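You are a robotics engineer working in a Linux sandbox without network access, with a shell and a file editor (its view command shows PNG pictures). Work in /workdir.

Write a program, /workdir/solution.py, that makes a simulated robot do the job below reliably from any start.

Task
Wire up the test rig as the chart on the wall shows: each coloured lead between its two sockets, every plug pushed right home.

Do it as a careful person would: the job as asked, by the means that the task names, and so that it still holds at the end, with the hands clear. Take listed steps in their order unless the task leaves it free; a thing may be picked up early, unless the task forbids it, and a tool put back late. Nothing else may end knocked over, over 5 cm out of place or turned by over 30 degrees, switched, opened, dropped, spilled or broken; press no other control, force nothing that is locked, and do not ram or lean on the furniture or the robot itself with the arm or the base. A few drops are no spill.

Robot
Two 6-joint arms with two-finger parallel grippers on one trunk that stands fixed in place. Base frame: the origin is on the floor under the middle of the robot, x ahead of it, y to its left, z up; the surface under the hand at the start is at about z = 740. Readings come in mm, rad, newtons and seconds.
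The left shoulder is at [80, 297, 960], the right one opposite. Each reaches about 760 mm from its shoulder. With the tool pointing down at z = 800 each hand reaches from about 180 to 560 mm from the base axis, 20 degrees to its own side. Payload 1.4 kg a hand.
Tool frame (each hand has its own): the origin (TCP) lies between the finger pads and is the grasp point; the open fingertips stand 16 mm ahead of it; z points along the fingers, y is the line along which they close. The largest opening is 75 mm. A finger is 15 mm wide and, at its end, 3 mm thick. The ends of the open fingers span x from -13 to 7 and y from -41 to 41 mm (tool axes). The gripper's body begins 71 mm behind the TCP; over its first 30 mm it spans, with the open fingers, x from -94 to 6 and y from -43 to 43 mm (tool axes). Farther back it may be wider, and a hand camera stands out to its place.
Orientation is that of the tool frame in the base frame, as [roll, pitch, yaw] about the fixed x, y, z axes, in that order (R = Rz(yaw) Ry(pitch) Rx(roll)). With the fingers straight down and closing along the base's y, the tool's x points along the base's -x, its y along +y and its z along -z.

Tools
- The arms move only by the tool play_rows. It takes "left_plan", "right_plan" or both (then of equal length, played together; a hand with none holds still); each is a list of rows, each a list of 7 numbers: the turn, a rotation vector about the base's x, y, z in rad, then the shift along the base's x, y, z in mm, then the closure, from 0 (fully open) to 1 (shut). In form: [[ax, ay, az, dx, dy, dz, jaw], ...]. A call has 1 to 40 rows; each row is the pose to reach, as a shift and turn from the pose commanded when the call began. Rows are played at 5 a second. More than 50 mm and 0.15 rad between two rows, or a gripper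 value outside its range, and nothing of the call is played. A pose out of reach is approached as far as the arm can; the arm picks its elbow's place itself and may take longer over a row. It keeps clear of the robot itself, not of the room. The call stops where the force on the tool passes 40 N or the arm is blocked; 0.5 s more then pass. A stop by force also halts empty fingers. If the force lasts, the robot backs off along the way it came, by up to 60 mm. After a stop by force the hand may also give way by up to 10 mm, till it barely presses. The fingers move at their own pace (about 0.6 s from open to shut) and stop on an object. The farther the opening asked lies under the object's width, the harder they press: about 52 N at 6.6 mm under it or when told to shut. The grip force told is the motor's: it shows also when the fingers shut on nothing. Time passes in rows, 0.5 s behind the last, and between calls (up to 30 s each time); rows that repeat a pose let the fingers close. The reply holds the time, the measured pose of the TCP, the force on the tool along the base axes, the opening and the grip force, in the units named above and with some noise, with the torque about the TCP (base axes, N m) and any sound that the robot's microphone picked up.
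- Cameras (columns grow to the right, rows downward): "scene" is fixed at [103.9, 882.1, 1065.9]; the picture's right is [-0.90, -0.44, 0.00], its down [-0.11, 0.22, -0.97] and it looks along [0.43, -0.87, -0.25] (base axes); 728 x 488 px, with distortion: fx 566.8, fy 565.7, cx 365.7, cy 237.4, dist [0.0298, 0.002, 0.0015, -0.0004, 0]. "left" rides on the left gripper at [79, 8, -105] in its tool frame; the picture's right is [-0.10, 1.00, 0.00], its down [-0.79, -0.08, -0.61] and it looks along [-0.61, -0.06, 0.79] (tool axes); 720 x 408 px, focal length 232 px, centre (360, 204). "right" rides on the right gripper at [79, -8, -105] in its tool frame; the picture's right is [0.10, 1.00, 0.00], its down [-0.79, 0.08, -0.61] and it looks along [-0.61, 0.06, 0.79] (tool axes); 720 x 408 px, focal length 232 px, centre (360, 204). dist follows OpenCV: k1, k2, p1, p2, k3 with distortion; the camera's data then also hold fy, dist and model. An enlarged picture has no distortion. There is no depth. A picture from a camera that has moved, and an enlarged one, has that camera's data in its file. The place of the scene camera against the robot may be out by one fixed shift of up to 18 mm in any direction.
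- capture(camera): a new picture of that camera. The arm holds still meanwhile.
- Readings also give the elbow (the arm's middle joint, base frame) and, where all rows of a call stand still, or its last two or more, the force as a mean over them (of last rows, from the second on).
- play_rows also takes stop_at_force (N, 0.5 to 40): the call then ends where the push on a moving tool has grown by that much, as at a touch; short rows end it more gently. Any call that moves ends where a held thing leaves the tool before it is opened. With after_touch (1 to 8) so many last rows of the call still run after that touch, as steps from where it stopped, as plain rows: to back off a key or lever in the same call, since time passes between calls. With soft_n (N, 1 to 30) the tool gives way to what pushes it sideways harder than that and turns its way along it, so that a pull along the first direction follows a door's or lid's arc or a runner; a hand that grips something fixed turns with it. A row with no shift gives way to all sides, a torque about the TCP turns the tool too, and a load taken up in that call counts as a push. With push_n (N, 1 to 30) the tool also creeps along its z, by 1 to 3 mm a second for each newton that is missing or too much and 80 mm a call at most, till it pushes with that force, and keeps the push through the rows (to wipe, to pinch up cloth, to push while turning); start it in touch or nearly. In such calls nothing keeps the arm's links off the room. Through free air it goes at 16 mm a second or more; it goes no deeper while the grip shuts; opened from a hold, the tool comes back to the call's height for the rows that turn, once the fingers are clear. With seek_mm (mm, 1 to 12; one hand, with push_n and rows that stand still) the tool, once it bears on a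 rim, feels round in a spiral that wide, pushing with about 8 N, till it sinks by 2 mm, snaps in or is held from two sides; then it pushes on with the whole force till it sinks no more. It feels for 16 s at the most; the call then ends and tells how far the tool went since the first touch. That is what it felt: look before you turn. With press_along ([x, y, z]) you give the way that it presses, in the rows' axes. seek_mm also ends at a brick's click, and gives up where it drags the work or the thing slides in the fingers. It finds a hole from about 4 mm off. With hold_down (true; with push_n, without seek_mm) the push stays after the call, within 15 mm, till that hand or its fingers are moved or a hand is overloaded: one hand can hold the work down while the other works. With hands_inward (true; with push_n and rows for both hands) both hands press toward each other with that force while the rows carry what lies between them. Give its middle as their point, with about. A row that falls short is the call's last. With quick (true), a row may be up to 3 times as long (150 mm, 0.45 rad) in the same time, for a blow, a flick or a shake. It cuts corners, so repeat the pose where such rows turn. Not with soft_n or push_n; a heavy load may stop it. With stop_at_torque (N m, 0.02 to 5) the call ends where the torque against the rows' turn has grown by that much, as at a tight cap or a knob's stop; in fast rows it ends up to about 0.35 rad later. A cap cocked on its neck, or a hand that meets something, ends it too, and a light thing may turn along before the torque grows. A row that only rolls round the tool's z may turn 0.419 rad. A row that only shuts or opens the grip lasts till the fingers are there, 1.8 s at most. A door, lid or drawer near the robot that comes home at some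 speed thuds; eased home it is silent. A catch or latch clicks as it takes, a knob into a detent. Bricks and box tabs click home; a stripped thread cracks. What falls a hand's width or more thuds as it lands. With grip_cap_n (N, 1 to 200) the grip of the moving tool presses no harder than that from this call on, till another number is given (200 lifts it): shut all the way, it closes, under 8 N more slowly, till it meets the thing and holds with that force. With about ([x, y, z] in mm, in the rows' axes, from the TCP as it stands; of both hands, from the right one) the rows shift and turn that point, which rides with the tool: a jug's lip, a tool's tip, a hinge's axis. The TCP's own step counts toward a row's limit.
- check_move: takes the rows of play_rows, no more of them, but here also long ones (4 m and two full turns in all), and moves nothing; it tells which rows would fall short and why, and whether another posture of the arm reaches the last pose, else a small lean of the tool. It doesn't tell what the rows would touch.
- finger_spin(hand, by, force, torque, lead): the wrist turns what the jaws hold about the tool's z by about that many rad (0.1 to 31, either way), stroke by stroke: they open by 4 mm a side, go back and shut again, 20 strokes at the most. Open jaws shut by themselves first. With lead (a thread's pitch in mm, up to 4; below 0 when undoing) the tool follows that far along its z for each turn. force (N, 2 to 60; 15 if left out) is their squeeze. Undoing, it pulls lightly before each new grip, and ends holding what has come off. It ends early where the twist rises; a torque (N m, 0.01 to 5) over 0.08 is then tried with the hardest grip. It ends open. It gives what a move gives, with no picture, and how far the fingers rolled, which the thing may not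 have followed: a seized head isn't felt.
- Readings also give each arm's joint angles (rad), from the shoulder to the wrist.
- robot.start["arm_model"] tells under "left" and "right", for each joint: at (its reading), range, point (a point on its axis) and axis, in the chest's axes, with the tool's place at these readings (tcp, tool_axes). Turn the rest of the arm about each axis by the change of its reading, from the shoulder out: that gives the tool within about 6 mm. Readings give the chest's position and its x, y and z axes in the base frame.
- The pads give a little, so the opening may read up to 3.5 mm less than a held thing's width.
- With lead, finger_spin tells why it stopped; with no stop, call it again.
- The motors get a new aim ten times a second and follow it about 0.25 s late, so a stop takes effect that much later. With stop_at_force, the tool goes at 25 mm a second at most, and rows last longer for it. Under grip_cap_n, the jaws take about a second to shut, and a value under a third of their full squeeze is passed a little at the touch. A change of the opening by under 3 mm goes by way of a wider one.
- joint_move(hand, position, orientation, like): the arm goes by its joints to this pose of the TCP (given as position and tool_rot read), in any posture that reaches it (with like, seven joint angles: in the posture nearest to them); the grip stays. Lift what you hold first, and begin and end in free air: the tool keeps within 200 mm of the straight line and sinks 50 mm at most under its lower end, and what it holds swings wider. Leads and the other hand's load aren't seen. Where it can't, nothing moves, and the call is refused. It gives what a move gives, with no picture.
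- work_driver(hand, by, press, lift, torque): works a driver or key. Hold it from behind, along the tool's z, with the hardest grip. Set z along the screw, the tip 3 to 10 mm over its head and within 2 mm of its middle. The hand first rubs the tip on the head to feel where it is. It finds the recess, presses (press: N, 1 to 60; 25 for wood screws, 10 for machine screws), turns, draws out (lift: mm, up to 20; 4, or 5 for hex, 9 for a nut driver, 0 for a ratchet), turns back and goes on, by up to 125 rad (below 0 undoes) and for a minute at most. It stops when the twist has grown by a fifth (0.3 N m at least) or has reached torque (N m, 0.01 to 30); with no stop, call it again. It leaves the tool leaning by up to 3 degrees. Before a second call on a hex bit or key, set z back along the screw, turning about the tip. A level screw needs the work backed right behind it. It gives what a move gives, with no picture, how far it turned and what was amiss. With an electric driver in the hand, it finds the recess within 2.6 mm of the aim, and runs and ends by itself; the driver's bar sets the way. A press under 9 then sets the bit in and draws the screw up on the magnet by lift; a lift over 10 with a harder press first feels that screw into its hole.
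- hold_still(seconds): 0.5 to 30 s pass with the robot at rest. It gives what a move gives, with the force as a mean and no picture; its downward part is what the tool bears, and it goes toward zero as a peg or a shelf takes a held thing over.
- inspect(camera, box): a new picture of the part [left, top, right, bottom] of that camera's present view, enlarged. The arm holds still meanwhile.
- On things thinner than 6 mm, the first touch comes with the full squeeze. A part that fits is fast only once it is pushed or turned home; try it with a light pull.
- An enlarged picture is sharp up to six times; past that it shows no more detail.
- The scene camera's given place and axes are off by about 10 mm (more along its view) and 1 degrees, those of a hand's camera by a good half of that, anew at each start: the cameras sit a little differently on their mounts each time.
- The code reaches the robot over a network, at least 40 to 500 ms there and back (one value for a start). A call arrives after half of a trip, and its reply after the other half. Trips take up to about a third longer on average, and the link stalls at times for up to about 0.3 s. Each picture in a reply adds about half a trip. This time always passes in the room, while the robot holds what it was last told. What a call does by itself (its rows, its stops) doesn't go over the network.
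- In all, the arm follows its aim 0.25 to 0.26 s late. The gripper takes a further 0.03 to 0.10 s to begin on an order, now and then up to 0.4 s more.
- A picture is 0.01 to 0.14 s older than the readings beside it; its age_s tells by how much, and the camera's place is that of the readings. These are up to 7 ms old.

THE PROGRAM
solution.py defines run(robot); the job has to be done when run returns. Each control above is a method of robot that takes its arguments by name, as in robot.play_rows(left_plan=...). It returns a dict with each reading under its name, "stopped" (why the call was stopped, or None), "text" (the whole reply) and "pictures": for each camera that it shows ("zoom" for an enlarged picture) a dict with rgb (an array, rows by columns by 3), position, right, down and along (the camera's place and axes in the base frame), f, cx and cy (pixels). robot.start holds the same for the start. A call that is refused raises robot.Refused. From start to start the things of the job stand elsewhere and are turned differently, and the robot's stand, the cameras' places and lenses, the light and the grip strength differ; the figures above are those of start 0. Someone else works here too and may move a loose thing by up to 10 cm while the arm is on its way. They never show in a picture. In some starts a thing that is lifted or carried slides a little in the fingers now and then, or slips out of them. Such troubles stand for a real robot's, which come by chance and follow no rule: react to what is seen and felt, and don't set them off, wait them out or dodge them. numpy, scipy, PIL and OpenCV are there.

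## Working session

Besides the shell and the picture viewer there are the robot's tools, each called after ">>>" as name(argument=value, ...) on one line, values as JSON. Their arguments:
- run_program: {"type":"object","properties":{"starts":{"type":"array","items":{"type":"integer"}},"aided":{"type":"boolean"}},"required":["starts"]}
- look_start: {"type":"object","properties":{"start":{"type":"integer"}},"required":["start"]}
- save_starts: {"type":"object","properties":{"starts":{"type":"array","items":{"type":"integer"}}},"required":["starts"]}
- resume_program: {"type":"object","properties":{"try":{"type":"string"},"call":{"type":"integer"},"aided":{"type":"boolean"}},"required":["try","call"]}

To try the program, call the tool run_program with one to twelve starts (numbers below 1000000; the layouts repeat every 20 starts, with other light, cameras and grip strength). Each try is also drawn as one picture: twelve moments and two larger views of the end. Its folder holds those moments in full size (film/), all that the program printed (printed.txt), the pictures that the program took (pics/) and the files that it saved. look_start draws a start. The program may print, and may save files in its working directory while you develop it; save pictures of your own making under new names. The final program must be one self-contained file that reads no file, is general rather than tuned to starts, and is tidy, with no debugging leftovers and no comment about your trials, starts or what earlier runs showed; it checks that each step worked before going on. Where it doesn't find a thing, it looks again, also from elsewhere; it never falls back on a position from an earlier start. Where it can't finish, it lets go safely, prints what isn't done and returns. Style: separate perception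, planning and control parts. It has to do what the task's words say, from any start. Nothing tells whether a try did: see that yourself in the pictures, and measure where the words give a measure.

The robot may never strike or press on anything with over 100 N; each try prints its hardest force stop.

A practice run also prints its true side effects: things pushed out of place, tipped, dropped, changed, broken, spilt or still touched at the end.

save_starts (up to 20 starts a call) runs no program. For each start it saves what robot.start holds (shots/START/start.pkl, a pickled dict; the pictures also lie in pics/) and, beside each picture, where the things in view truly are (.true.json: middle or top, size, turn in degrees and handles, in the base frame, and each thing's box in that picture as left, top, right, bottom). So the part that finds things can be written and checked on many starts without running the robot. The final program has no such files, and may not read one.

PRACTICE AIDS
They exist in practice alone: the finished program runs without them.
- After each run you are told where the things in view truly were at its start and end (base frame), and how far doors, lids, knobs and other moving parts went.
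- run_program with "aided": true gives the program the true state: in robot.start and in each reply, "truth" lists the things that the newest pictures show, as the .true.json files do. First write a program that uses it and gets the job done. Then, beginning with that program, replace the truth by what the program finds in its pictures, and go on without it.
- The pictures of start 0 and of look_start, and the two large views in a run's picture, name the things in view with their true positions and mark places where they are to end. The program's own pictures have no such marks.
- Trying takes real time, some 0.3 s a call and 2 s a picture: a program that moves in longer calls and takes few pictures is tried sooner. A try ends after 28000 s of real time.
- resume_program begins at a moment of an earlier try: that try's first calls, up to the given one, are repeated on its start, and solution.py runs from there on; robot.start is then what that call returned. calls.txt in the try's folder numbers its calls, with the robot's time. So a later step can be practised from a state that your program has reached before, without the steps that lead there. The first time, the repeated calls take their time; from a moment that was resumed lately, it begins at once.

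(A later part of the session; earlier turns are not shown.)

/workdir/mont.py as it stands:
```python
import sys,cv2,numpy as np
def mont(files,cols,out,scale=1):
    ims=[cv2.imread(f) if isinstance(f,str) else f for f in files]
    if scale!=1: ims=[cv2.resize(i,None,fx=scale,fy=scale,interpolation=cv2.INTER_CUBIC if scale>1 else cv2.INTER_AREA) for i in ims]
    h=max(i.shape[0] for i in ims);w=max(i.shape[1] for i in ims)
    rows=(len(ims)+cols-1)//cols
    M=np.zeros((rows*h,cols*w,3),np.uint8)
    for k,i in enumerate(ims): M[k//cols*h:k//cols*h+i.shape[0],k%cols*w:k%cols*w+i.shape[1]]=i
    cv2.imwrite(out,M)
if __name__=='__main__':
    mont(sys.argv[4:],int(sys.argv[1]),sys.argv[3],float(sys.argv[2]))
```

View /workdir/v/a.png

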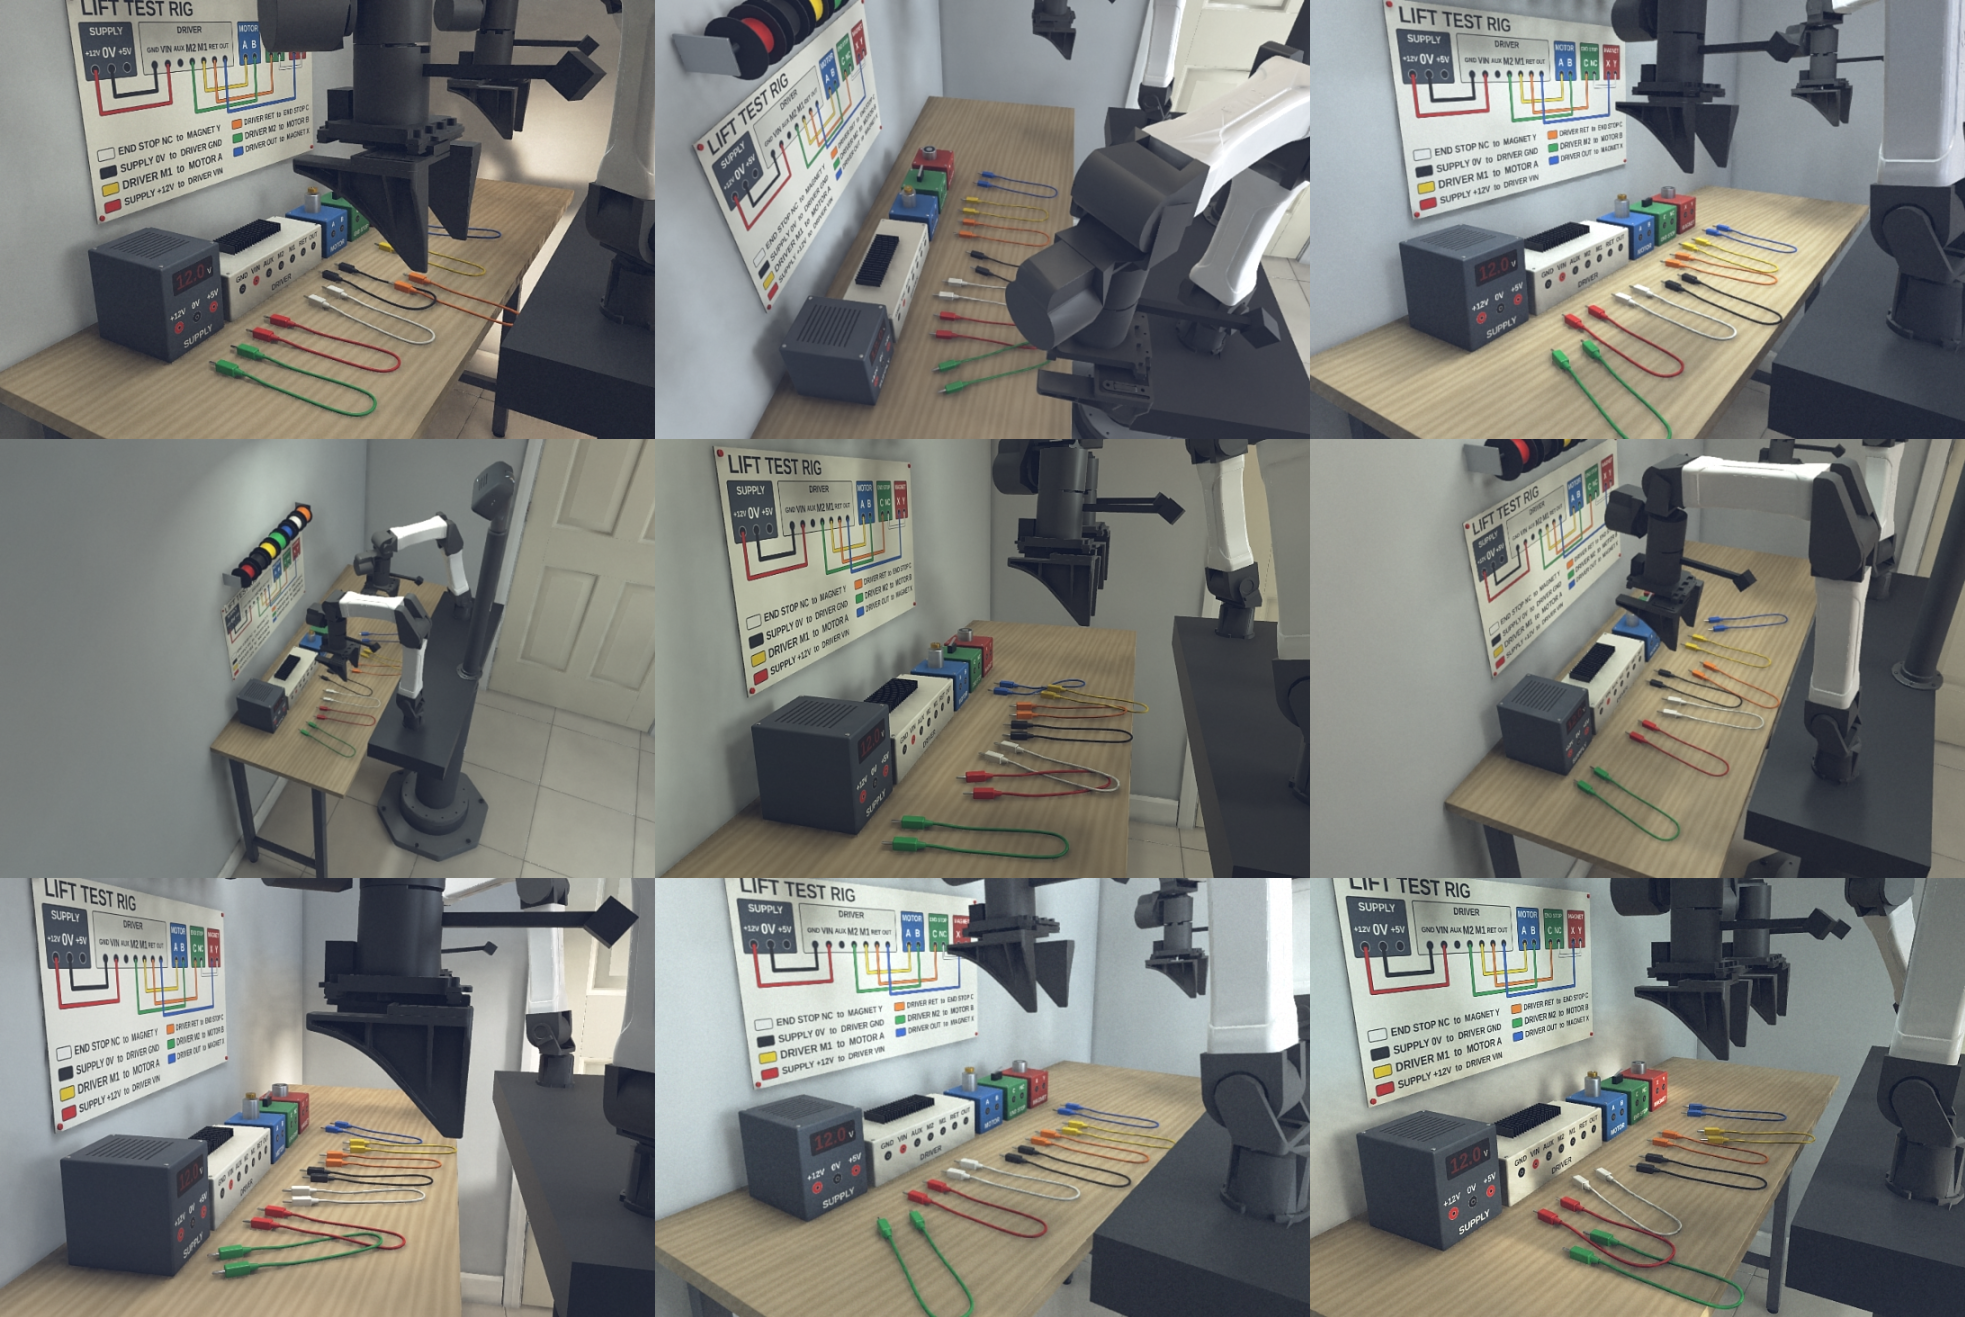

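View /workdir/v/b.png

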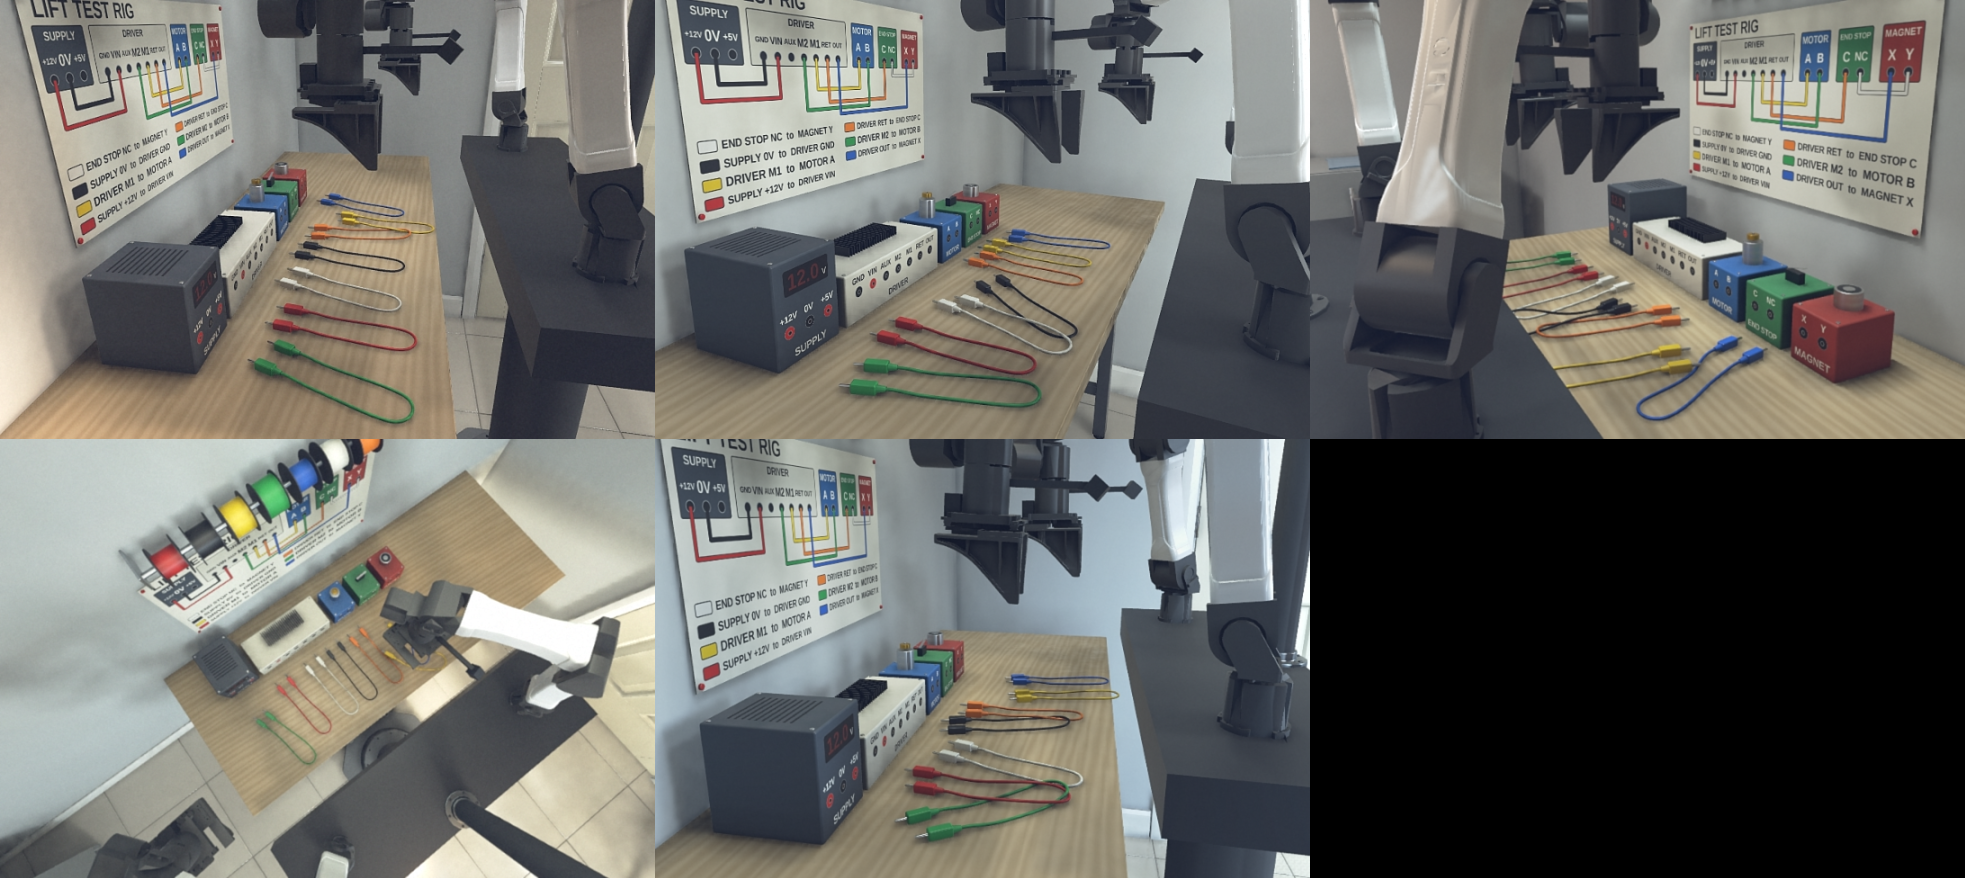

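```bash
cd /workdir; cat > solution.py <<'E'
import numpy as np, time, os, pickle
from scipy.spatial.transform import Rotation as Rot
def run(robot):
    print(os.getcwd(), os.listdir('.'), os.cpu_count())
    print([a for a in dir(robot) if not a.startswith('_')])
    print(robot.start.get('truth'))
    t=time.time()
    r=robot.inspect(camera='scene',box=[50,0,330,235]); print(time.time()-t, r['text'], list(r), {k:{a:(b.shape if a=='rgb' else b) for a,b in v.items()} for k,v in r['pictures'].items()})
    r=robot.inspect(camera='scene',box=[345,20,480,170])
    t=time.time()
    rows=[[0,-0.7*i/10,0,130*i/10,0,-150*i/10,0] for i in range(1,11)]
    print(robot.check_move(left_plan=rows)['text'])
    r=robot.play_rows(left_plan=rows); print(time.time()-t, r['text'], list(r['pictures']))
    t=time.time()
    r=robot.capture(camera='left'); print(time.time()-t, r['text'])
    r=robot.capture(camera='scene')
    r=robot.inspect(camera='left',box=[240,140,480,276]); print(time.time()-t, r['text'], {k:{a:(b.shape if a=='rgb' else b) for a,b in v.items()} for k,v in r['pictures'].items()})
    r=robot.inspect(camera='left',box=[300,150,420,270]); print({k:{a:(b.shape if a=='rgb' else b) for a,b in v.items()} for k,v in r['pictures'].items()})
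    t=time.time()
    r=robot.play_rows(left_plan=[[0,0,0,0,0,0,1]]*4); print(time.time()-t,r['text'])
    r=robot.capture(camera='left')
    r=robot.inspect(camera='left',box=[300,140,420,208])
    print(r.get('truth'))
E
```

```text
(no output)
```

>>> run_program(starts=[0], aided=true)

```text
start 0: the program ran to its end; ended at 8 s after 11 calls; force stops 0; side effects: none; picture: runs/002_start0/film.png
truly, at the start (base frame, mm): green test lead middle [389.0, 486.0, 742.0]; green test plug middle [492.0, 441.0, 746.0], turned -125.0 degrees; green test plug middle [468.0, 406.0, 746.0], turned -125.0 degrees; red test lead middle [312.0, 343.0, 742.0]; red test plug middle [424.0, 336.0, 746.0], turned -104.0 degrees; red test plug middle [413.0, 295.0, 746.0], turned -104.0 degrees; white test lead middle [384.0, 242.0, 742.0]; white test plug middle [495.0, 261.0, 746.0], turned -91.0 degrees; white test plug middle [494.0, 219.0, 746.0], turned -91.0 degrees; black test lead middle [372.0, 113.0, 742.0]; black test plug middle [472.0, 161.0, 746.0], turned -72.0 degrees; black test plug middle [485.0, 121.0, 746.0], turned -72.0 degrees; orange test lead middle [302.0, 56.0, 742.0]; orange test plug middle [408.0, 92.0, 746.0], turned -77.0 degrees; orange test plug middle [413.0, 55.0, 746.0], turned -82.0 degrees; yellow test lead middle [330.0, -2.0, 742.0]
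truly, at the end (base frame, mm): green test lead middle [389.0, 486.0, 742.0]; green test plug middle [492.0, 441.0, 746.0], turned -125.0 degrees; green test plug middle [468.0, 406.0, 746.0], turned -125.0 degrees; red test lead middle [312.0, 343.0, 742.0]; red test plug middle [424.0, 336.0, 746.0], turned -104.0 degrees; red test plug middle [413.0, 295.0, 746.0], turned -104.0 degrees; white test lead middle [384.0, 242.0, 742.0]; white test plug middle [495.0, 261.0, 746.0], turned -91.0 degrees; white test plug middle [494.0, 219.0, 746.0], turned -91.0 degrees; black test lead middle [372.0, 113.0, 742.0]; black test plug middle [472.0, 161.0, 746.0], turned -72.0 degrees; black test plug middle [485.0, 121.0, 746.0], turned -72.0 degrees; orange test lead middle [302.0, 56.0, 742.0]; orange test plug middle [408.0, 92.0, 746.0], turned -77.0 degrees; orange test plug middle [413.0, 55.0, 746.0], turned -82.0 degrees; yellow test lead middle [330.0, -2.0, 742.0]
6.0, 742.0], 'corners': [[343.0, 539.0, 742.0], [322.0, 517.0, 742.0], [447.0, 420.0, 746.0], [471.0, 455.0, 746.0]], 'top_z': 746.0}, {'name': 'green test plug', 'centre': [492.0, 441.0, 746.0], 'size': [12.0, 12.0, 52.0], 'yaw': -125.0, 'tilt': 90, 'foot_top_z': [740.0, 752.0]}, {'name': 'green test plug', 'centre': [468.0, 406.0, 746.0], 'size': [12.0, 12.0, 52.0], 'yaw': -125.0, 'tilt': 90, 'foot_top_z': [740.0, 752.0]}, {'name': 'red test lead', 'centre': [312.0, 343.0, 742.0], 'corners': [[251.0, 377.0, 742.0], [238.0, 348.0, 742.0], [389.0, 302.0, 746.0], [400.0, 342.0, 746.0]], 'top_z': 746.0}, {'name': 'red test plug', 'centre': [424.0, 336.0, 746.0], 'size': [12.0, 12.0, 52.0], 'yaw': -104.0, 'tilt': 90, 'foot_top_z': [740.0, 752.0]}, {'name': 'red test plug', 'centre': [413.0, 295.0, 746.0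], 'size': [12.0, 12.0, 52.0], 'yaw': -104.0, 'tilt': 90, 'foot_top_z': [740.0, 752.0]}, {'name': 'white test lead', 'centre': [384.0, 242.0, 742.0], 'corners': [[470.0, 261.0, 746.0], [311.0, 257.0, 742.0], [316.0, 226.0, 742.0], [469.0, 219.0, 746.0]], 'top_z': 746.0}, {'name': 'white test plug', 'centre': [495.0, 261.0, 746.0], 'size': [12.0, 12.0, 52.0], 'yaw': -91.0, 'tilt': 90, 'foot_top_z': [740.0, 752.0]}, {'name': 'white test plug', 'centre': [494.0, 219.0, 746.0], 'size': [12.0, 12.0, 52.0], 'yaw': -91.0, 'tilt': 90, 'foot_top_z': [740.0, 752.0]}, {'name': 'black test lead', 'centre': [372.0, 113.0, 742.0], 'corners': [[448.0, 153.0, 746.0], [300.0, 113.0, 742.0], [305.0, 82.0, 742.0], [461.0, 113.0, 746.0]], 'top_z': 746.0}, {'name': 'black test plug', 'centre': [472.0, 161.0, 746.0], 'size': [12.0, 12.0, 52.0], 'yaw': -72.0, 'tilt': 90, 'foot_top_z': [740.0, 752.0]}, {'name': 'black test plug', 'centre': [485.0, 121.0, 746.0], 'size': [12.0, 12.0, 52.0], 'yaw': -72.0, 'tilt': 90, 'foot_top_z': [740.0, 752.0]}, {'name': 'orange test lead', 'centre': [302.0, 56.0, 742.0], 'corners': [[384.0, 86.0, 746.0], [228.0, 59.0, 742.0], [232.0, 33.0, 742.0], [389.0, 52.0, 746.0]], 'top_z': 746.0}, {'name': 'orange test plug', 'centre': [408.0, 92.0, 746.0], 'size': [12.0, 12.0, 52.0], 'yaw': -77.0, 'tilt': 90, 'foot_top_z': [740.0, 752.0]}, {'name': 'orange test plug', 'centre': [413.0, 55.0, 746.0], 'size': [12.0, 12.0, 52.0], 'yaw': -82.0, 'tilt': 90, 'foot_top_z': [740.0, 752.0]}, {'name': 'yellow test lead', 'centre': [330.0, -2.0, 742.0], 'corners': [[262.0, 20.0, 742.0], [258.0, -11.0, 742.0], [416.0, -31.0, 746.0], [413.0, 7.0, 746.0]], 'top_z': 746.0}]
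```

```bash
cd /workdir; ls -R runs/002_start0; cut -c1-900 runs/002_start0/printed.txt | grep -v '^right_\|^chest'; cat runs/002_start0/calls.txt | cut -c1-200
```

```text
runs/002_start0:
calls.txt
film
film.png
pics
printed.txt
solution.py

runs/002_start0/film:
00_0s.png
01_0s.png
02_0s.png
03_4s.png
04_4s.png
05_4s.png
06_4s.png
07_4s.png
08_4s.png
09_8s.png
10_8s.png
11_8s.png

runs/002_start0/pics:
000_left.json
000_left.png
000_right.json
000_right.png
000_scene.json
000_scene.png
001_zoom.json
001_zoom.png
002_zoom.json
002_zoom.png
005_left.json
005_left.png
006_scene.json
006_scene.png
007_zoom.json
007_zoom.png
008_zoom.json
008_zoom.png
010_left.json
010_left.png
011_zoom.json
011_zoom.png
/workdir/runs/002_start0 ['.link', 'solution.py', 'printed.txt', 'pics'] 2
['Refused', 'start']
[{'name': 'green test lead', 'centre': [389.0, 486.0, 742.0], 'corners': [[343.0, 539.0, 742.0], [322.0, 517.0, 742.0], [447.0, 420.0, 746.0], [471.0, 455.0, 746.0]], 'top_z': 746.0}, {'name': 'green test plug', 'centre': [492.0, 441.0, 746.0], 'size': [12.0, 12.0, 52.0], 'yaw': -125.0, 'tilt': 90, 'foot_top_z': [740.0, 752.0]}, {'name': 'green test plug', 'centre': [468.0, 406.0, 746.0], 'size': [12.0, 12.0, 52.0], 'yaw': -125.0, 'tilt': 90, 'foot_top_z': [740.0, 752.0]}, {'name': 'red test lead', 'centre': [312.0, 343.0, 742.0], 'corners': [[251.0, 377.0, 742.0], [238.0, 348.0, 742.0], [389.0, 302.0, 746.0], [400.0, 342.0, 746.0]], 'top_z': 746.0}, {'name': 'red test plug', 'centre': [424.0, 336.0, 746.0], 'size': [12.0, 12.0, 52.0], 'yaw': -104.0, 'tilt': 90, 'foot_top_z': [740.0, 752.0]}, {'name': 'red test plug', 'centre': [413.0, 295.0, 746.0], 'size': [12.0, 12.0, 52.0], 'yaw': -1
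1.4626896381378174 2.07 times; it has an f, cx and cy of its own ['stopped', 'text', '2.07 times; it has an f, cx and cy of its own', 'truth', 'pictures'] {'zoom': {'position': array([ 103.9,  882.1, 1065.9]), 'right': array([-0.8982, -0.4396,  0.    ]), 'down': array([-0.1086,  0.2219, -0.969 ]), 'along': array([ 0.4259, -0.8704, -0.2471]), 'f': 1172.5, 'cx': 724.0, 'cy': 490.2, 'age_s': 0.046, 'rgb': (485, 728, 3)}}
every row is in reach
2.8664464950561523 time_s: 3.7
left_position: [432.9, 246.5, 845.8]
left_tool_rot: [-3.123, 0.682, -3.137]
left_contact_force: [0.5, -0.8, 1.4]
left_ft_torque: [-0.05, 0.07, 0.04]
left_grip_width: 75.0
left_gripper_force: 0.0
left_joint angles: [0.166, 0.171, 0.0, 2.327, -0.033, 1.66, 0.134]
left_elbow: [124.0, 289.2, 1220.0]
left joints allow a turn about the tool's z of: [2.269, -1.92]
1.3393163681030273 taken
3.7826759815216064 3.00 times; it has an f, cx and cy of its own {'zoom': {'position': array([307.4, 256.1, 877.4]), 'right': array([0.0786, 0.9955, 0.0518]), 'down': array([ 0.2015, -0.0667,  0.9772]), 'along': array([ 0.9763, -0.0663, -0.2059]), 'f': 696.0, 'cx': 360.0, 'cy': 192.0, 'age_s': 0.041, 'rgb': (408, 720, 3)}}
{'zoom': {'position': array([307.3, 256.1, 877.3]), 'right': array([0.0786, 0.9955, 0.0518]), 'down': array([ 0.2017, -0.0668,  0.9772]), 'along': array([ 0.9763, -0.0663, -0.206 ]), 'f': 788.8, 'cx': 360.0, 'cy': 183.6, 'age_s': 0.025, 'rgb': (408, 720, 3)}}
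1.724625587463379 time_s: 7.0
left_position: [437.4, 246.9, 847.4]
left_tool_rot: [-3.124, 0.709, -3.135]
left_contact_force: [0.6, -0.7, 0.4]
left_mean force: [0.3, -0.24, 1.56]
left_ft_torque: [-0.02, 0.02, 0.01]
left_grip_width: 0.0
left_gripper_force: 39.9
left_joint angles: [0.166, 0.171, 0.0, 2.334, -0.068, 1.667, 0.131]
left_elbow: [124.0, 289.2, 1220.0]
left joints allow a turn about the tool's z of: [2.269, -1.92]
[{'name': 'green test lead', 'centre': [389.0, 486.0, 742.0], 'corners': [[343.0, 539.0, 742.0], [322.0, 517.0, 742.0], [447.0, 420.0, 746.0], [471.0, 455.0, 746.0]], 'top_z': 746.0}, {'name': 'green test plug', 'centre': [492.0, 441.0, 746.0], 'size': [12.0, 12.0, 52.0], 'yaw': -125.0, 'tilt': 90, 'foot_top_z': [740.0, 752.0]}, {'name': 'green test plug', 'centre': [468.0, 406.0, 746.0], 'size': [12.0, 12.0, 52.0], 'yaw': -125.0, 'tilt': 90, 'foot_top_z': [740.0, 752.0]}, {'name': 'red test lead', 'centre': [312.0, 343.0, 742.0], 'corners': [[251.0, 377.0, 742.0], [238.0, 348.0, 742.0], [389.0, 302.0, 746.0], [400.0, 342.0, 746.0]], 'top_z': 746.0}, {'name': 'red test plug', 'centre': [424.0, 336.0, 746.0], 'size': [12.0, 12.0, 52.0], 'yaw': -104.0, 'tilt': 90, 'foot_top_z': [740.0, 752.0]}, {'name': 'red test plug', 'centre': [413.0, 295.0, 746.0], 'size': [12.0, 12.0, 52.0], 'yaw': -1
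1 0.2 s inspect
2 0.5 s inspect
3 0.9 s check_move
4 3.7 s play_rows
5 3.9 s capture
6 4.3 s capture
7 4.6 s inspect
8 5.0 s inspect
9 7.0 s play_rows
10 7.3 s capture
11 7.6 s inspect
```

View /workdir/runs/002_start0/film.png

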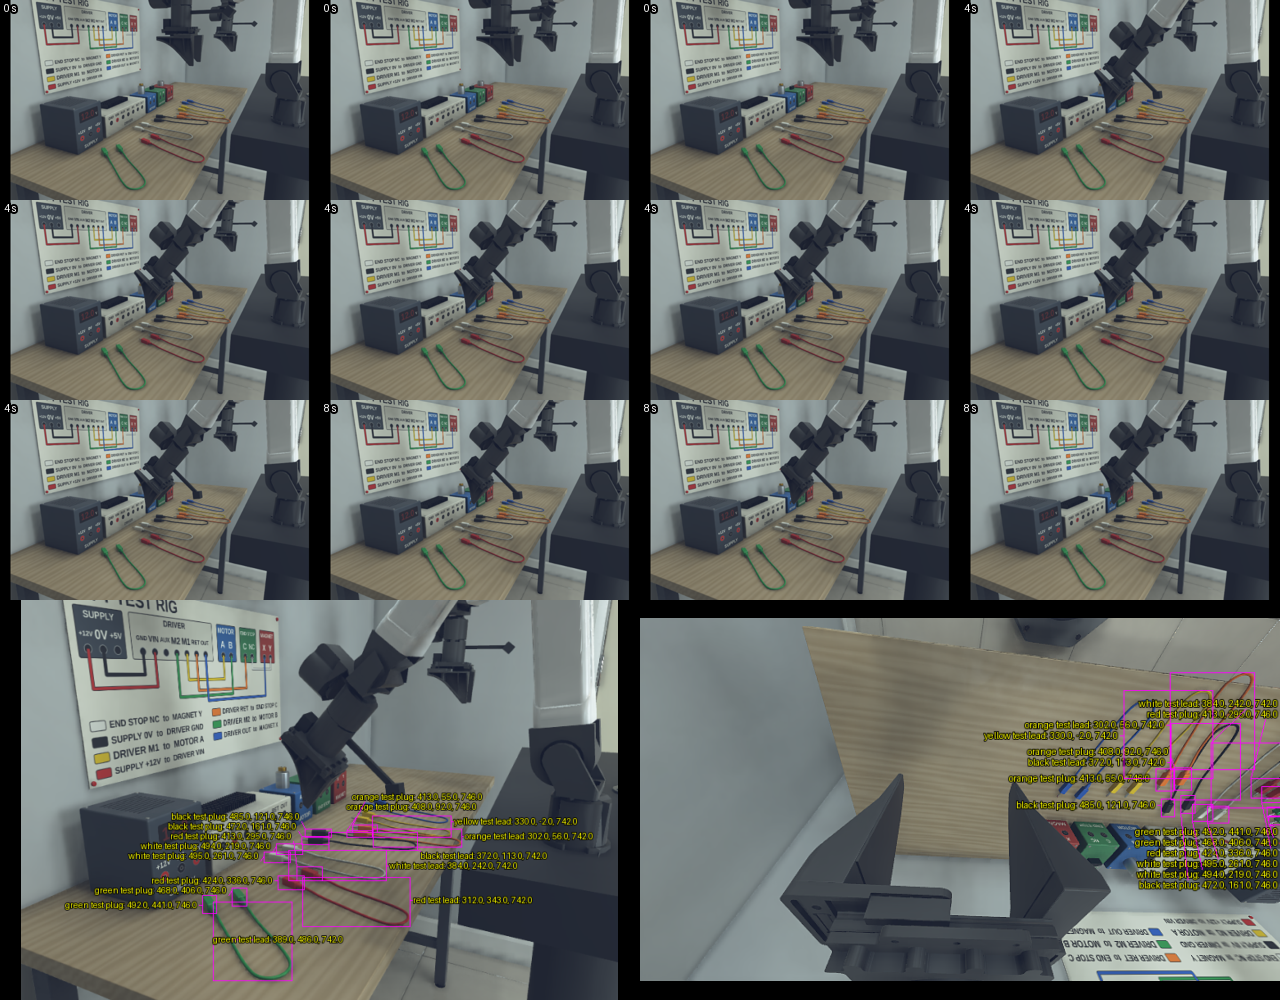

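```bash
cd /workdir; python3 mont.py 2 1.3 v/a.png runs/002_start0/pics/{001_zoom,002_zoom,005_left,006_scene,007_zoom,008_zoom,010_left,011_zoom}.png; cat runs/002_start0/pics/{005_left,007_zoom,008_zoom,011_zoom}.json
```

```text
{"position": [307.2, 255.9, 877.6], "right": [0.0794, 0.9956, 0.0501], "down": [0.2047, -0.0655, 0.9767], "along": [0.9756, -0.0673, -0.209], "f": 232.0, "cx": 360.0, "cy": 204.0, "age_s": 0.039}{"position": [307.4, 256.1, 877.4], "right": [0.0786, 0.9955, 0.0518], "down": [0.2015, -0.0667, 0.9772], "along": [0.9763, -0.0663, -0.2059], "f": 696.0, "cx": 360.0, "cy": 192.0, "age_s": 0.041}{"position": [307.3, 256.1, 877.3], "right": [0.0786, 0.9955, 0.0518], "down": [0.2017, -0.0668, 0.9772], "along": [0.9763, -0.0663, -0.206], "f": 788.8, "cx": 360.0, "cy": 183.6, "age_s": 0.025}{"position": [307.1, 256.2, 876.2], "right": [0.0779, 0.9956, 0.0507], "down": [0.1996, -0.0654, 0.9777], "along": [0.9768, -0.066, -0.2038], "f": 1392.0, "cx": 360.0, "cy": 384.0, "age_s": 0.036}
```

View /workdir/v/a.png

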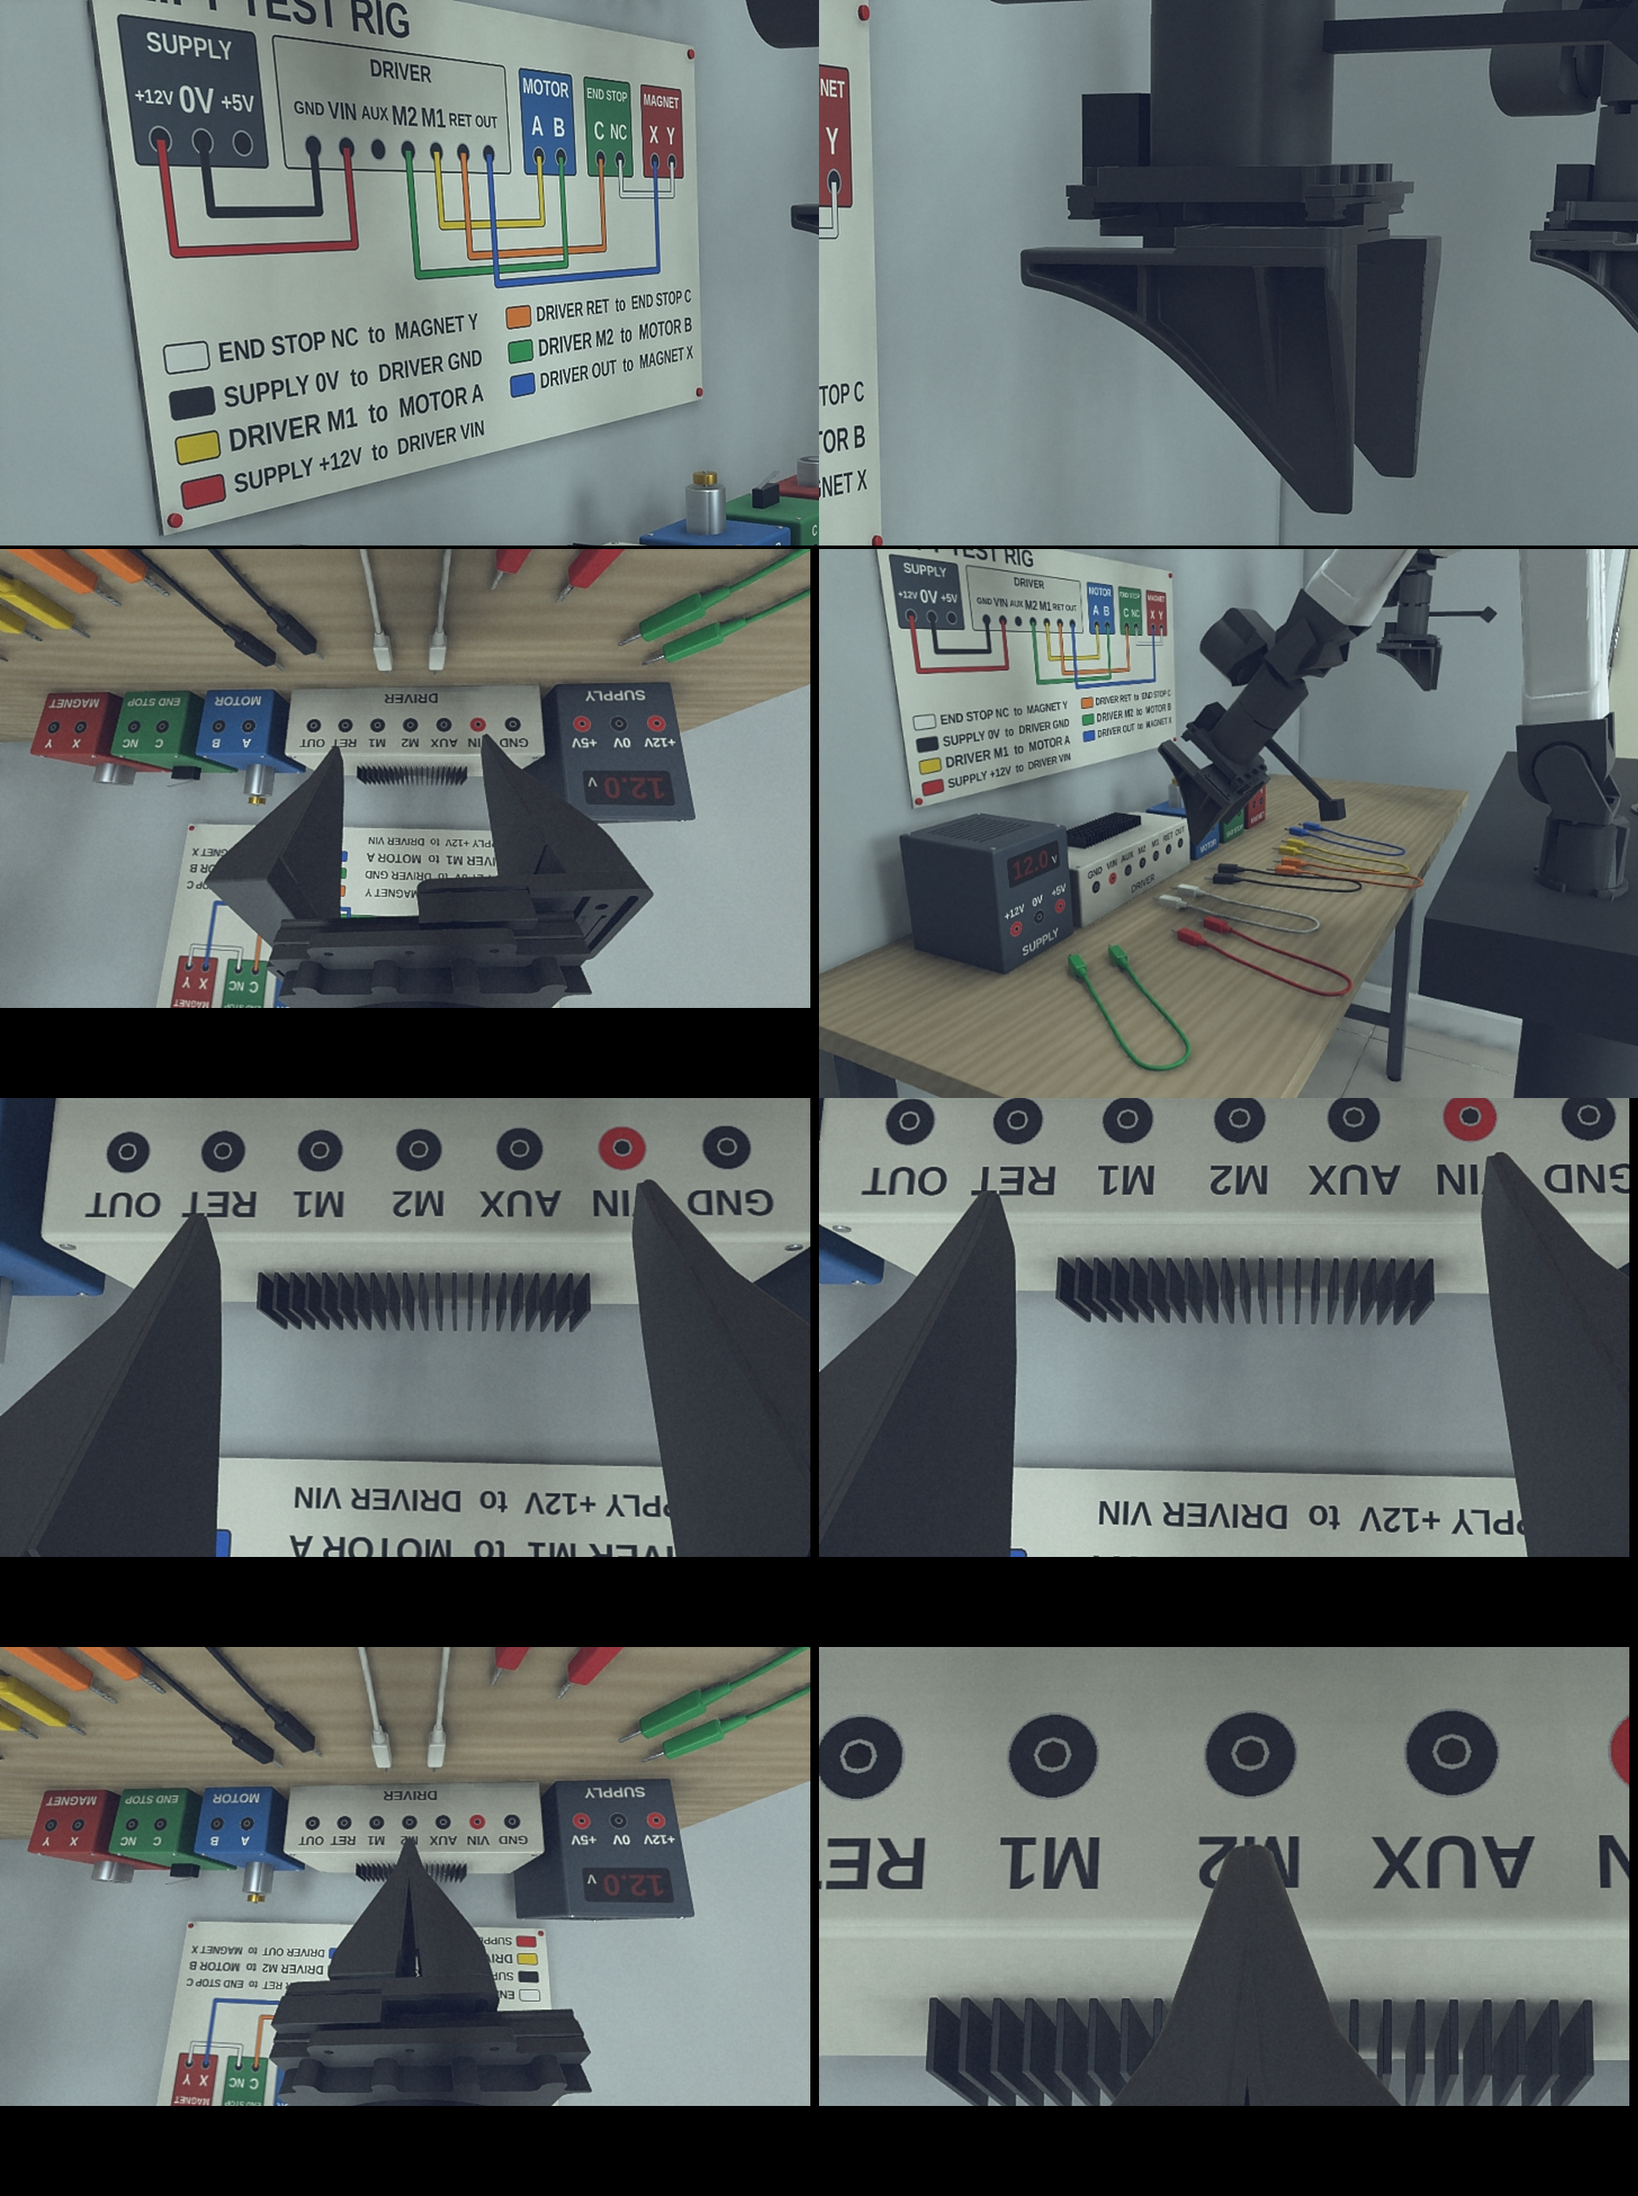

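```bash
cd /workdir; cat > devlib.py <<'E'
import numpy as np, pickle, time
from scipy.spatial.transform import Rotation as Rot
np.set_printoptions(precision=2,suppress=True,linewidth=200)
DOWN=np.diag([-1.,1,-1])
def ori(yaw,tilt,roll=0):
    return (Rot.from_euler('z',yaw,degrees=True)*Rot.from_euler('x',roll,degrees=True)*Rot.from_euler('y',-tilt,degrees=True)).as_matrix()@DOWN
class Log:
    """wraps robot, logs all replies (without pixels)"""
    def __init__(s,robot):
        s.r=robot; s.start=robot.start; s.Refused=robot.Refused; s.n=0; s.log=[s.strip('start',{},robot.start)]; s.last=dict(robot.start)
    def strip(s,name,kw,r):
        d={k:v for k,v in r.items() if k!='pictures'}
        d['pictures']={c:{a:b for a,b in p.items() if a!='rgb'} for c,p in r.get('pictures',{}).items()}
        return dict(n=s.n,name=name,kw=kw,r=d)
    def __getattr__(s,name):
        f=getattr(s.r,name)
        def g(**kw):
            s.n+=1
            r=f(**kw); s.log.append(s.strip(name,kw,r)); s.last.update({k:v for k,v in r.items() if k!='pictures'}); return r
        return g
    def save(s): pickle.dump(s.log,open('log.pkl','wb'))
class Arm:
    def __init__(s,robot,h):
        s.robot=robot;s.h=h;s.jaw=0.
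        s.cp,s.cR=s.p,s.R
    @property
    def p(s): return np.array(s.robot.last[s.h+'_position'])
    @property
    def R(s): return Rot.from_euler('xyz',s.robot.last[s.h+'_tool_rot']).as_matrix()
    @property
    def F(s): return np.array(s.robot.last[s.h+'_contact_force'])
    def rel(s,d,w=(0,0,0),jaw=None,step=35,hold=0,n=None,**kw):
        d=np.array(d,float);w=np.array(w,float)
        if jaw is not None: s.jaw=jaw
        if n is None: n=int(max(1,np.ceil(np.linalg.norm(d)/step),np.ceil(np.linalg.norm(w)/.11)))
        rows=[[*map(float,w*i/n),*map(float,d*i/n),s.jaw] for i in range(1,n+1)]
        rows+=[rows[-1]]*hold
        r=s.robot.play_rows(**{s.h+'_plan':rows},**kw)
        s.cp=s.cp+d;s.cR=Rot.from_rotvec(w).as_matrix()@s.cR
        if r['stopped']: print('stopped',r['stopped'])
        return r
    def cmd(s,p,R,**kw):
        return s.rel(np.array(p)-s.cp,Rot.from_matrix(R@s.cR.T).as_rotvec(),**kw)
    def go(s,p,R,**kw):
        return s.rel(np.array(p)-s.p,Rot.from_matrix(R@s.R.T).as_rotvec(),**kw)
    def err(s): return s.p-s.cp, np.degrees(Rot.from_matrix(s.R@s.cR.T).as_rotvec())
E
cat > solution.py <<'E'
import sys; sys.path.insert(0,'/workdir')
from devlib import *
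def run(robot):
    robot=Log(robot)
    L=Arm(robot,'left');Rr=Arm(robot,'right')
    def snap(a):
        robot.capture(camera=a.h)
    try:
        for p,yaw,tilt in [((400,250,900),0,30),((440,400,860),0,35),((430,420,860),-30,35),((450,300,820),0,30),((470,150,820),0,30),((450,150,860),30,30),((470,0,820),0,30),((470,-100,830),0,30),((420,-50,880),25,45),((400,100,950),0,55),((400,300,950),0,55),((400,300,900),-40,20),((400,200,900),0,10),((400,250,850),0,30)]:
            L.cmd(p,ori(yaw,tilt),hold=2); e=L.err()
            robot.hold_still(seconds=1); print(robot.n,p,yaw,tilt,*e,*L.err(),L.F); snap(L)
        print('steps')
        for ax in range(3):
            for d in [1]*6+[-1]*12+[1]*6:
                v=np.zeros(3);v[ax]=d*1.5
                L.rel(v,hold=2); print(ax,L.cp,L.p,*L.err(),L.F)
        L.cmd((300,450,990),ori(0,0))
        for p,yaw,tilt in [((400,-150,900),0,30),((470,-100,830),0,30),((470,50,830),0,30),((450,150,860),20,30),((420,0,880),-25,45),((400,0,950),0,55),((400,-200,900),40,20),((440,200,850),0,30)]:
            Rr.cmd(p,ori(yaw,tilt),hold=2); e=Rr.err()
            robot.hold_still(seconds=1); print(robot.n,p,yaw,tilt,*e,*Rr.err(),Rr.F); snap(Rr)
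    finally: robot.save()
E
```

```text
(no output)
```

>>> run_program(starts=[0])

```text
start 0: the program ran to its end; ended at 194 s after 139 calls; force stops 0; side effects: none; picture: runs/003_start0/film.png
truly, at the start (base frame, mm): green test lead middle [389.0, 486.0, 742.0]; green test plug middle [492.0, 441.0, 746.0], turned -125.0 degrees; green test plug middle [468.0, 406.0, 746.0], turned -125.0 degrees; red test lead middle [312.0, 343.0, 742.0]; red test plug middle [424.0, 336.0, 746.0], turned -104.0 degrees; red test plug middle [413.0, 295.0, 746.0], turned -104.0 degrees; white test lead middle [384.0, 242.0, 742.0]; white test plug middle [495.0, 261.0, 746.0], turned -91.0 degrees; white test plug middle [494.0, 219.0, 746.0], turned -91.0 degrees; black test lead middle [372.0, 113.0, 742.0]; black test plug middle [472.0, 161.0, 746.0], turned -72.0 degrees; black test plug middle [485.0, 121.0, 746.0], turned -72.0 degrees; orange test lead middle [302.0, 56.0, 742.0]; orange test plug middle [408.0, 92.0, 746.0], turned -77.0 degrees; orange test plug middle [413.0, 55.0, 746.0], turned -82.0 degrees; yellow test lead middle [330.0, -2.0, 742.0]
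truly, at the end (base frame, mm): green test lead middle [389.0, 486.0, 742.0]; green test plug middle [492.0, 441.0, 746.0], turned -125.0 degrees; green test plug middle [468.0, 406.0, 746.0], turned -125.0 degrees; red test lead middle [312.0, 343.0, 742.0]; red test plug middle [424.0, 336.0, 746.0], turned -104.0 degrees; red test plug middle [413.0, 295.0, 746.0], turned -104.0 degrees; white test lead middle [384.0, 242.0, 742.0]; white test plug middle [495.0, 261.0, 746.0], turned -91.0 degrees; white test plug middle [494.0, 219.0, 746.0], turned -91.0 degrees; black test lead middle [372.0, 113.0, 742.0]; black test plug middle [472.0, 161.0, 746.0], turned -72.0 degrees; black test plug middle [485.0, 121.0, 746.0], turned -72.0 degrees; orange test lead middle [302.0, 56.0, 742.0]; orange test plug middle [408.0, 92.0, 746.0], turned -77.0 degrees; orange test plug middle [413.0, 55.0, 746.0], turned -82.0 degrees; yellow test lead middle [330.0, -2.0, 742.0]
250. 856.] [393.4 249.8 849.3] [-6.6 -0.2 -6.7] [0.08 1.01 0.25] [-0.8 -0.6 -1.7]
2 [400.  250.  854.5] [393.5 249.6 849.2] [-6.5 -0.4 -5.3] [0.08 1.01 0.25] [-1.8  0.  -0.1]
2 [400. 250. 853.] [393.6 249.6 849.3] [-6.4 -0.4 -3.7] [0.08 1.01 0.25] [-0.9  0.  -0.4]
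2 [400.  250.  851.5] [395.1 249.3 849.9] [-4.9 -0.7 -1.6] [0.02 0.72 0.33] [-0.2  0.4  0.1]
2 [400. 250. 850.] [396.4 249.2 850.1] [-3.6 -0.8  0.1] [-0.08  0.38  0.28] [-1.1  0.6  0.8]
2 [400.  250.  848.5] [397.6 249.1 850.5] [-2.4 -0.9  2. ] [-0.08 -0.02  0.27] [-1.3  0.1 -0.5]
2 [400. 250. 847.] [399.5 248.5 851.3] [-0.5 -1.5  4.3] [-0.18 -0.42  0.33] [-1.4 -0.1  1.9]
2 [400.  250.  845.5] [399.9 248.6 851.3] [-0.1 -1.4  5.8] [-0.18 -0.48  0.27] [ 0.1 -1.   0.4]
2 [400. 250. 844.] [401.4 248.5 850.8] [ 1.4 -1.5  6.8] [-0.27 -0.77  0.22] [-0.4 -0.4  1.5]
2 [400.  250.  842.5] [402.6 248.1 849.8] [ 2.6 -1.9  7.3] [-0.27 -1.    0.27] [-0.3 -0.8  2. ]
2 [400. 250. 841.] [403.1 248.2 848.9] [ 3.1 -1.8  7.9] [-0.27 -1.    0.33] [ 0.1 -0.5  1.3]
2 [400.  250.  842.5] [403.  248.3 848.8] [ 3.  -1.7  6.3] [-0.27 -1.    0.33] [0.3 0.  1.1]
2 [400. 250. 844.] [402.9 248.4 848.7] [ 2.9 -1.6  4.7] [-0.27 -1.    0.33] [-0.4 -1.   0.7]
2 [400.  250.  845.5] [402.8 248.5 848.7] [ 2.8 -1.5  3.2] [-0.27 -1.    0.33] [0.1 0.1 0.4]
2 [400. 250. 847.] [402.8 248.5 848.7] [ 2.8 -1.5  1.7] [-0.27 -1.    0.33] [0.4 0.  0.4]
2 [400.  250.  848.5] [401.5 248.7 848.4] [ 1.5 -1.3 -0.1] [-0.27 -0.71  0.33] [-0.2 -0.8 -0.1]
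2 [400. 250. 850.] [401.1 248.7 848.3] [ 1.1 -1.3 -1.7] [-0.18 -0.6   0.27] [-0.2 -0.1 -0.3]
117 (400, -150, 900) 0 30 [1.7 1.  6.1] [ 0.77 -0.02  1.05] [2.4 0.8 6.3] [ 0.58 -0.19  0.94] [0.3 0.2 0.8]
120 (470, -100, 830) 0 30 [-6.8 -5.6 -0.5] [-0.19  1.41  0.74] [-6.6 -5.3 -0.4] [-0.19  1.29  0.74] [-3.2 -3.1  0.7]
123 (470, 50, 830) 0 30 [-1.6  2.4  7.2] [ 1.02 -0.19  1.08] [-1.9  2.2  7.1] [ 0.92 -0.08  1.03] [-4.2 -4.1 -1. ]
126 (450, 150, 860) 20 30 [ 9.8  1.3 18.2] [ 3.37 -2.91 -2.88] [ 6.3 -2.7 18.1] [ 2.19 -2.32 -2.47] [-1.  -0.5  1.6]
129 (420, 0, 880) -25 45 [ -1.9   0.8 -14.2] [0.33 1.26 0.16] [ -2.3   0.3 -14.6] [0.22 1.31 0.16] [ 3.   4.7 -0.7]
132 (400, 0, 950) 0 55 [ 3.7 -8.1 -6.2] [-0.22 -0.06 -2.29] [ 3.7 -8.1 -6.2] [-0.28 -0.11 -2.21] [1.3 3.8 0.2]
135 (400, -200, 900) 40 20 [ -3.8 -10.1  -3.6] [-0.35 -0.72 -2.25] [ -3.7 -10.   -3.4] [-0.39 -0.68 -2.19] [-2.6  0.7 -1. ]
138 (440, 200, 850) 0 30 [ -3.  -57.4  21.5] [2.41 0.2  6.52] [ -5.5 -61.5  20.1] [1.54 0.79 5.97] [-1.3 -1.   1.1]
```

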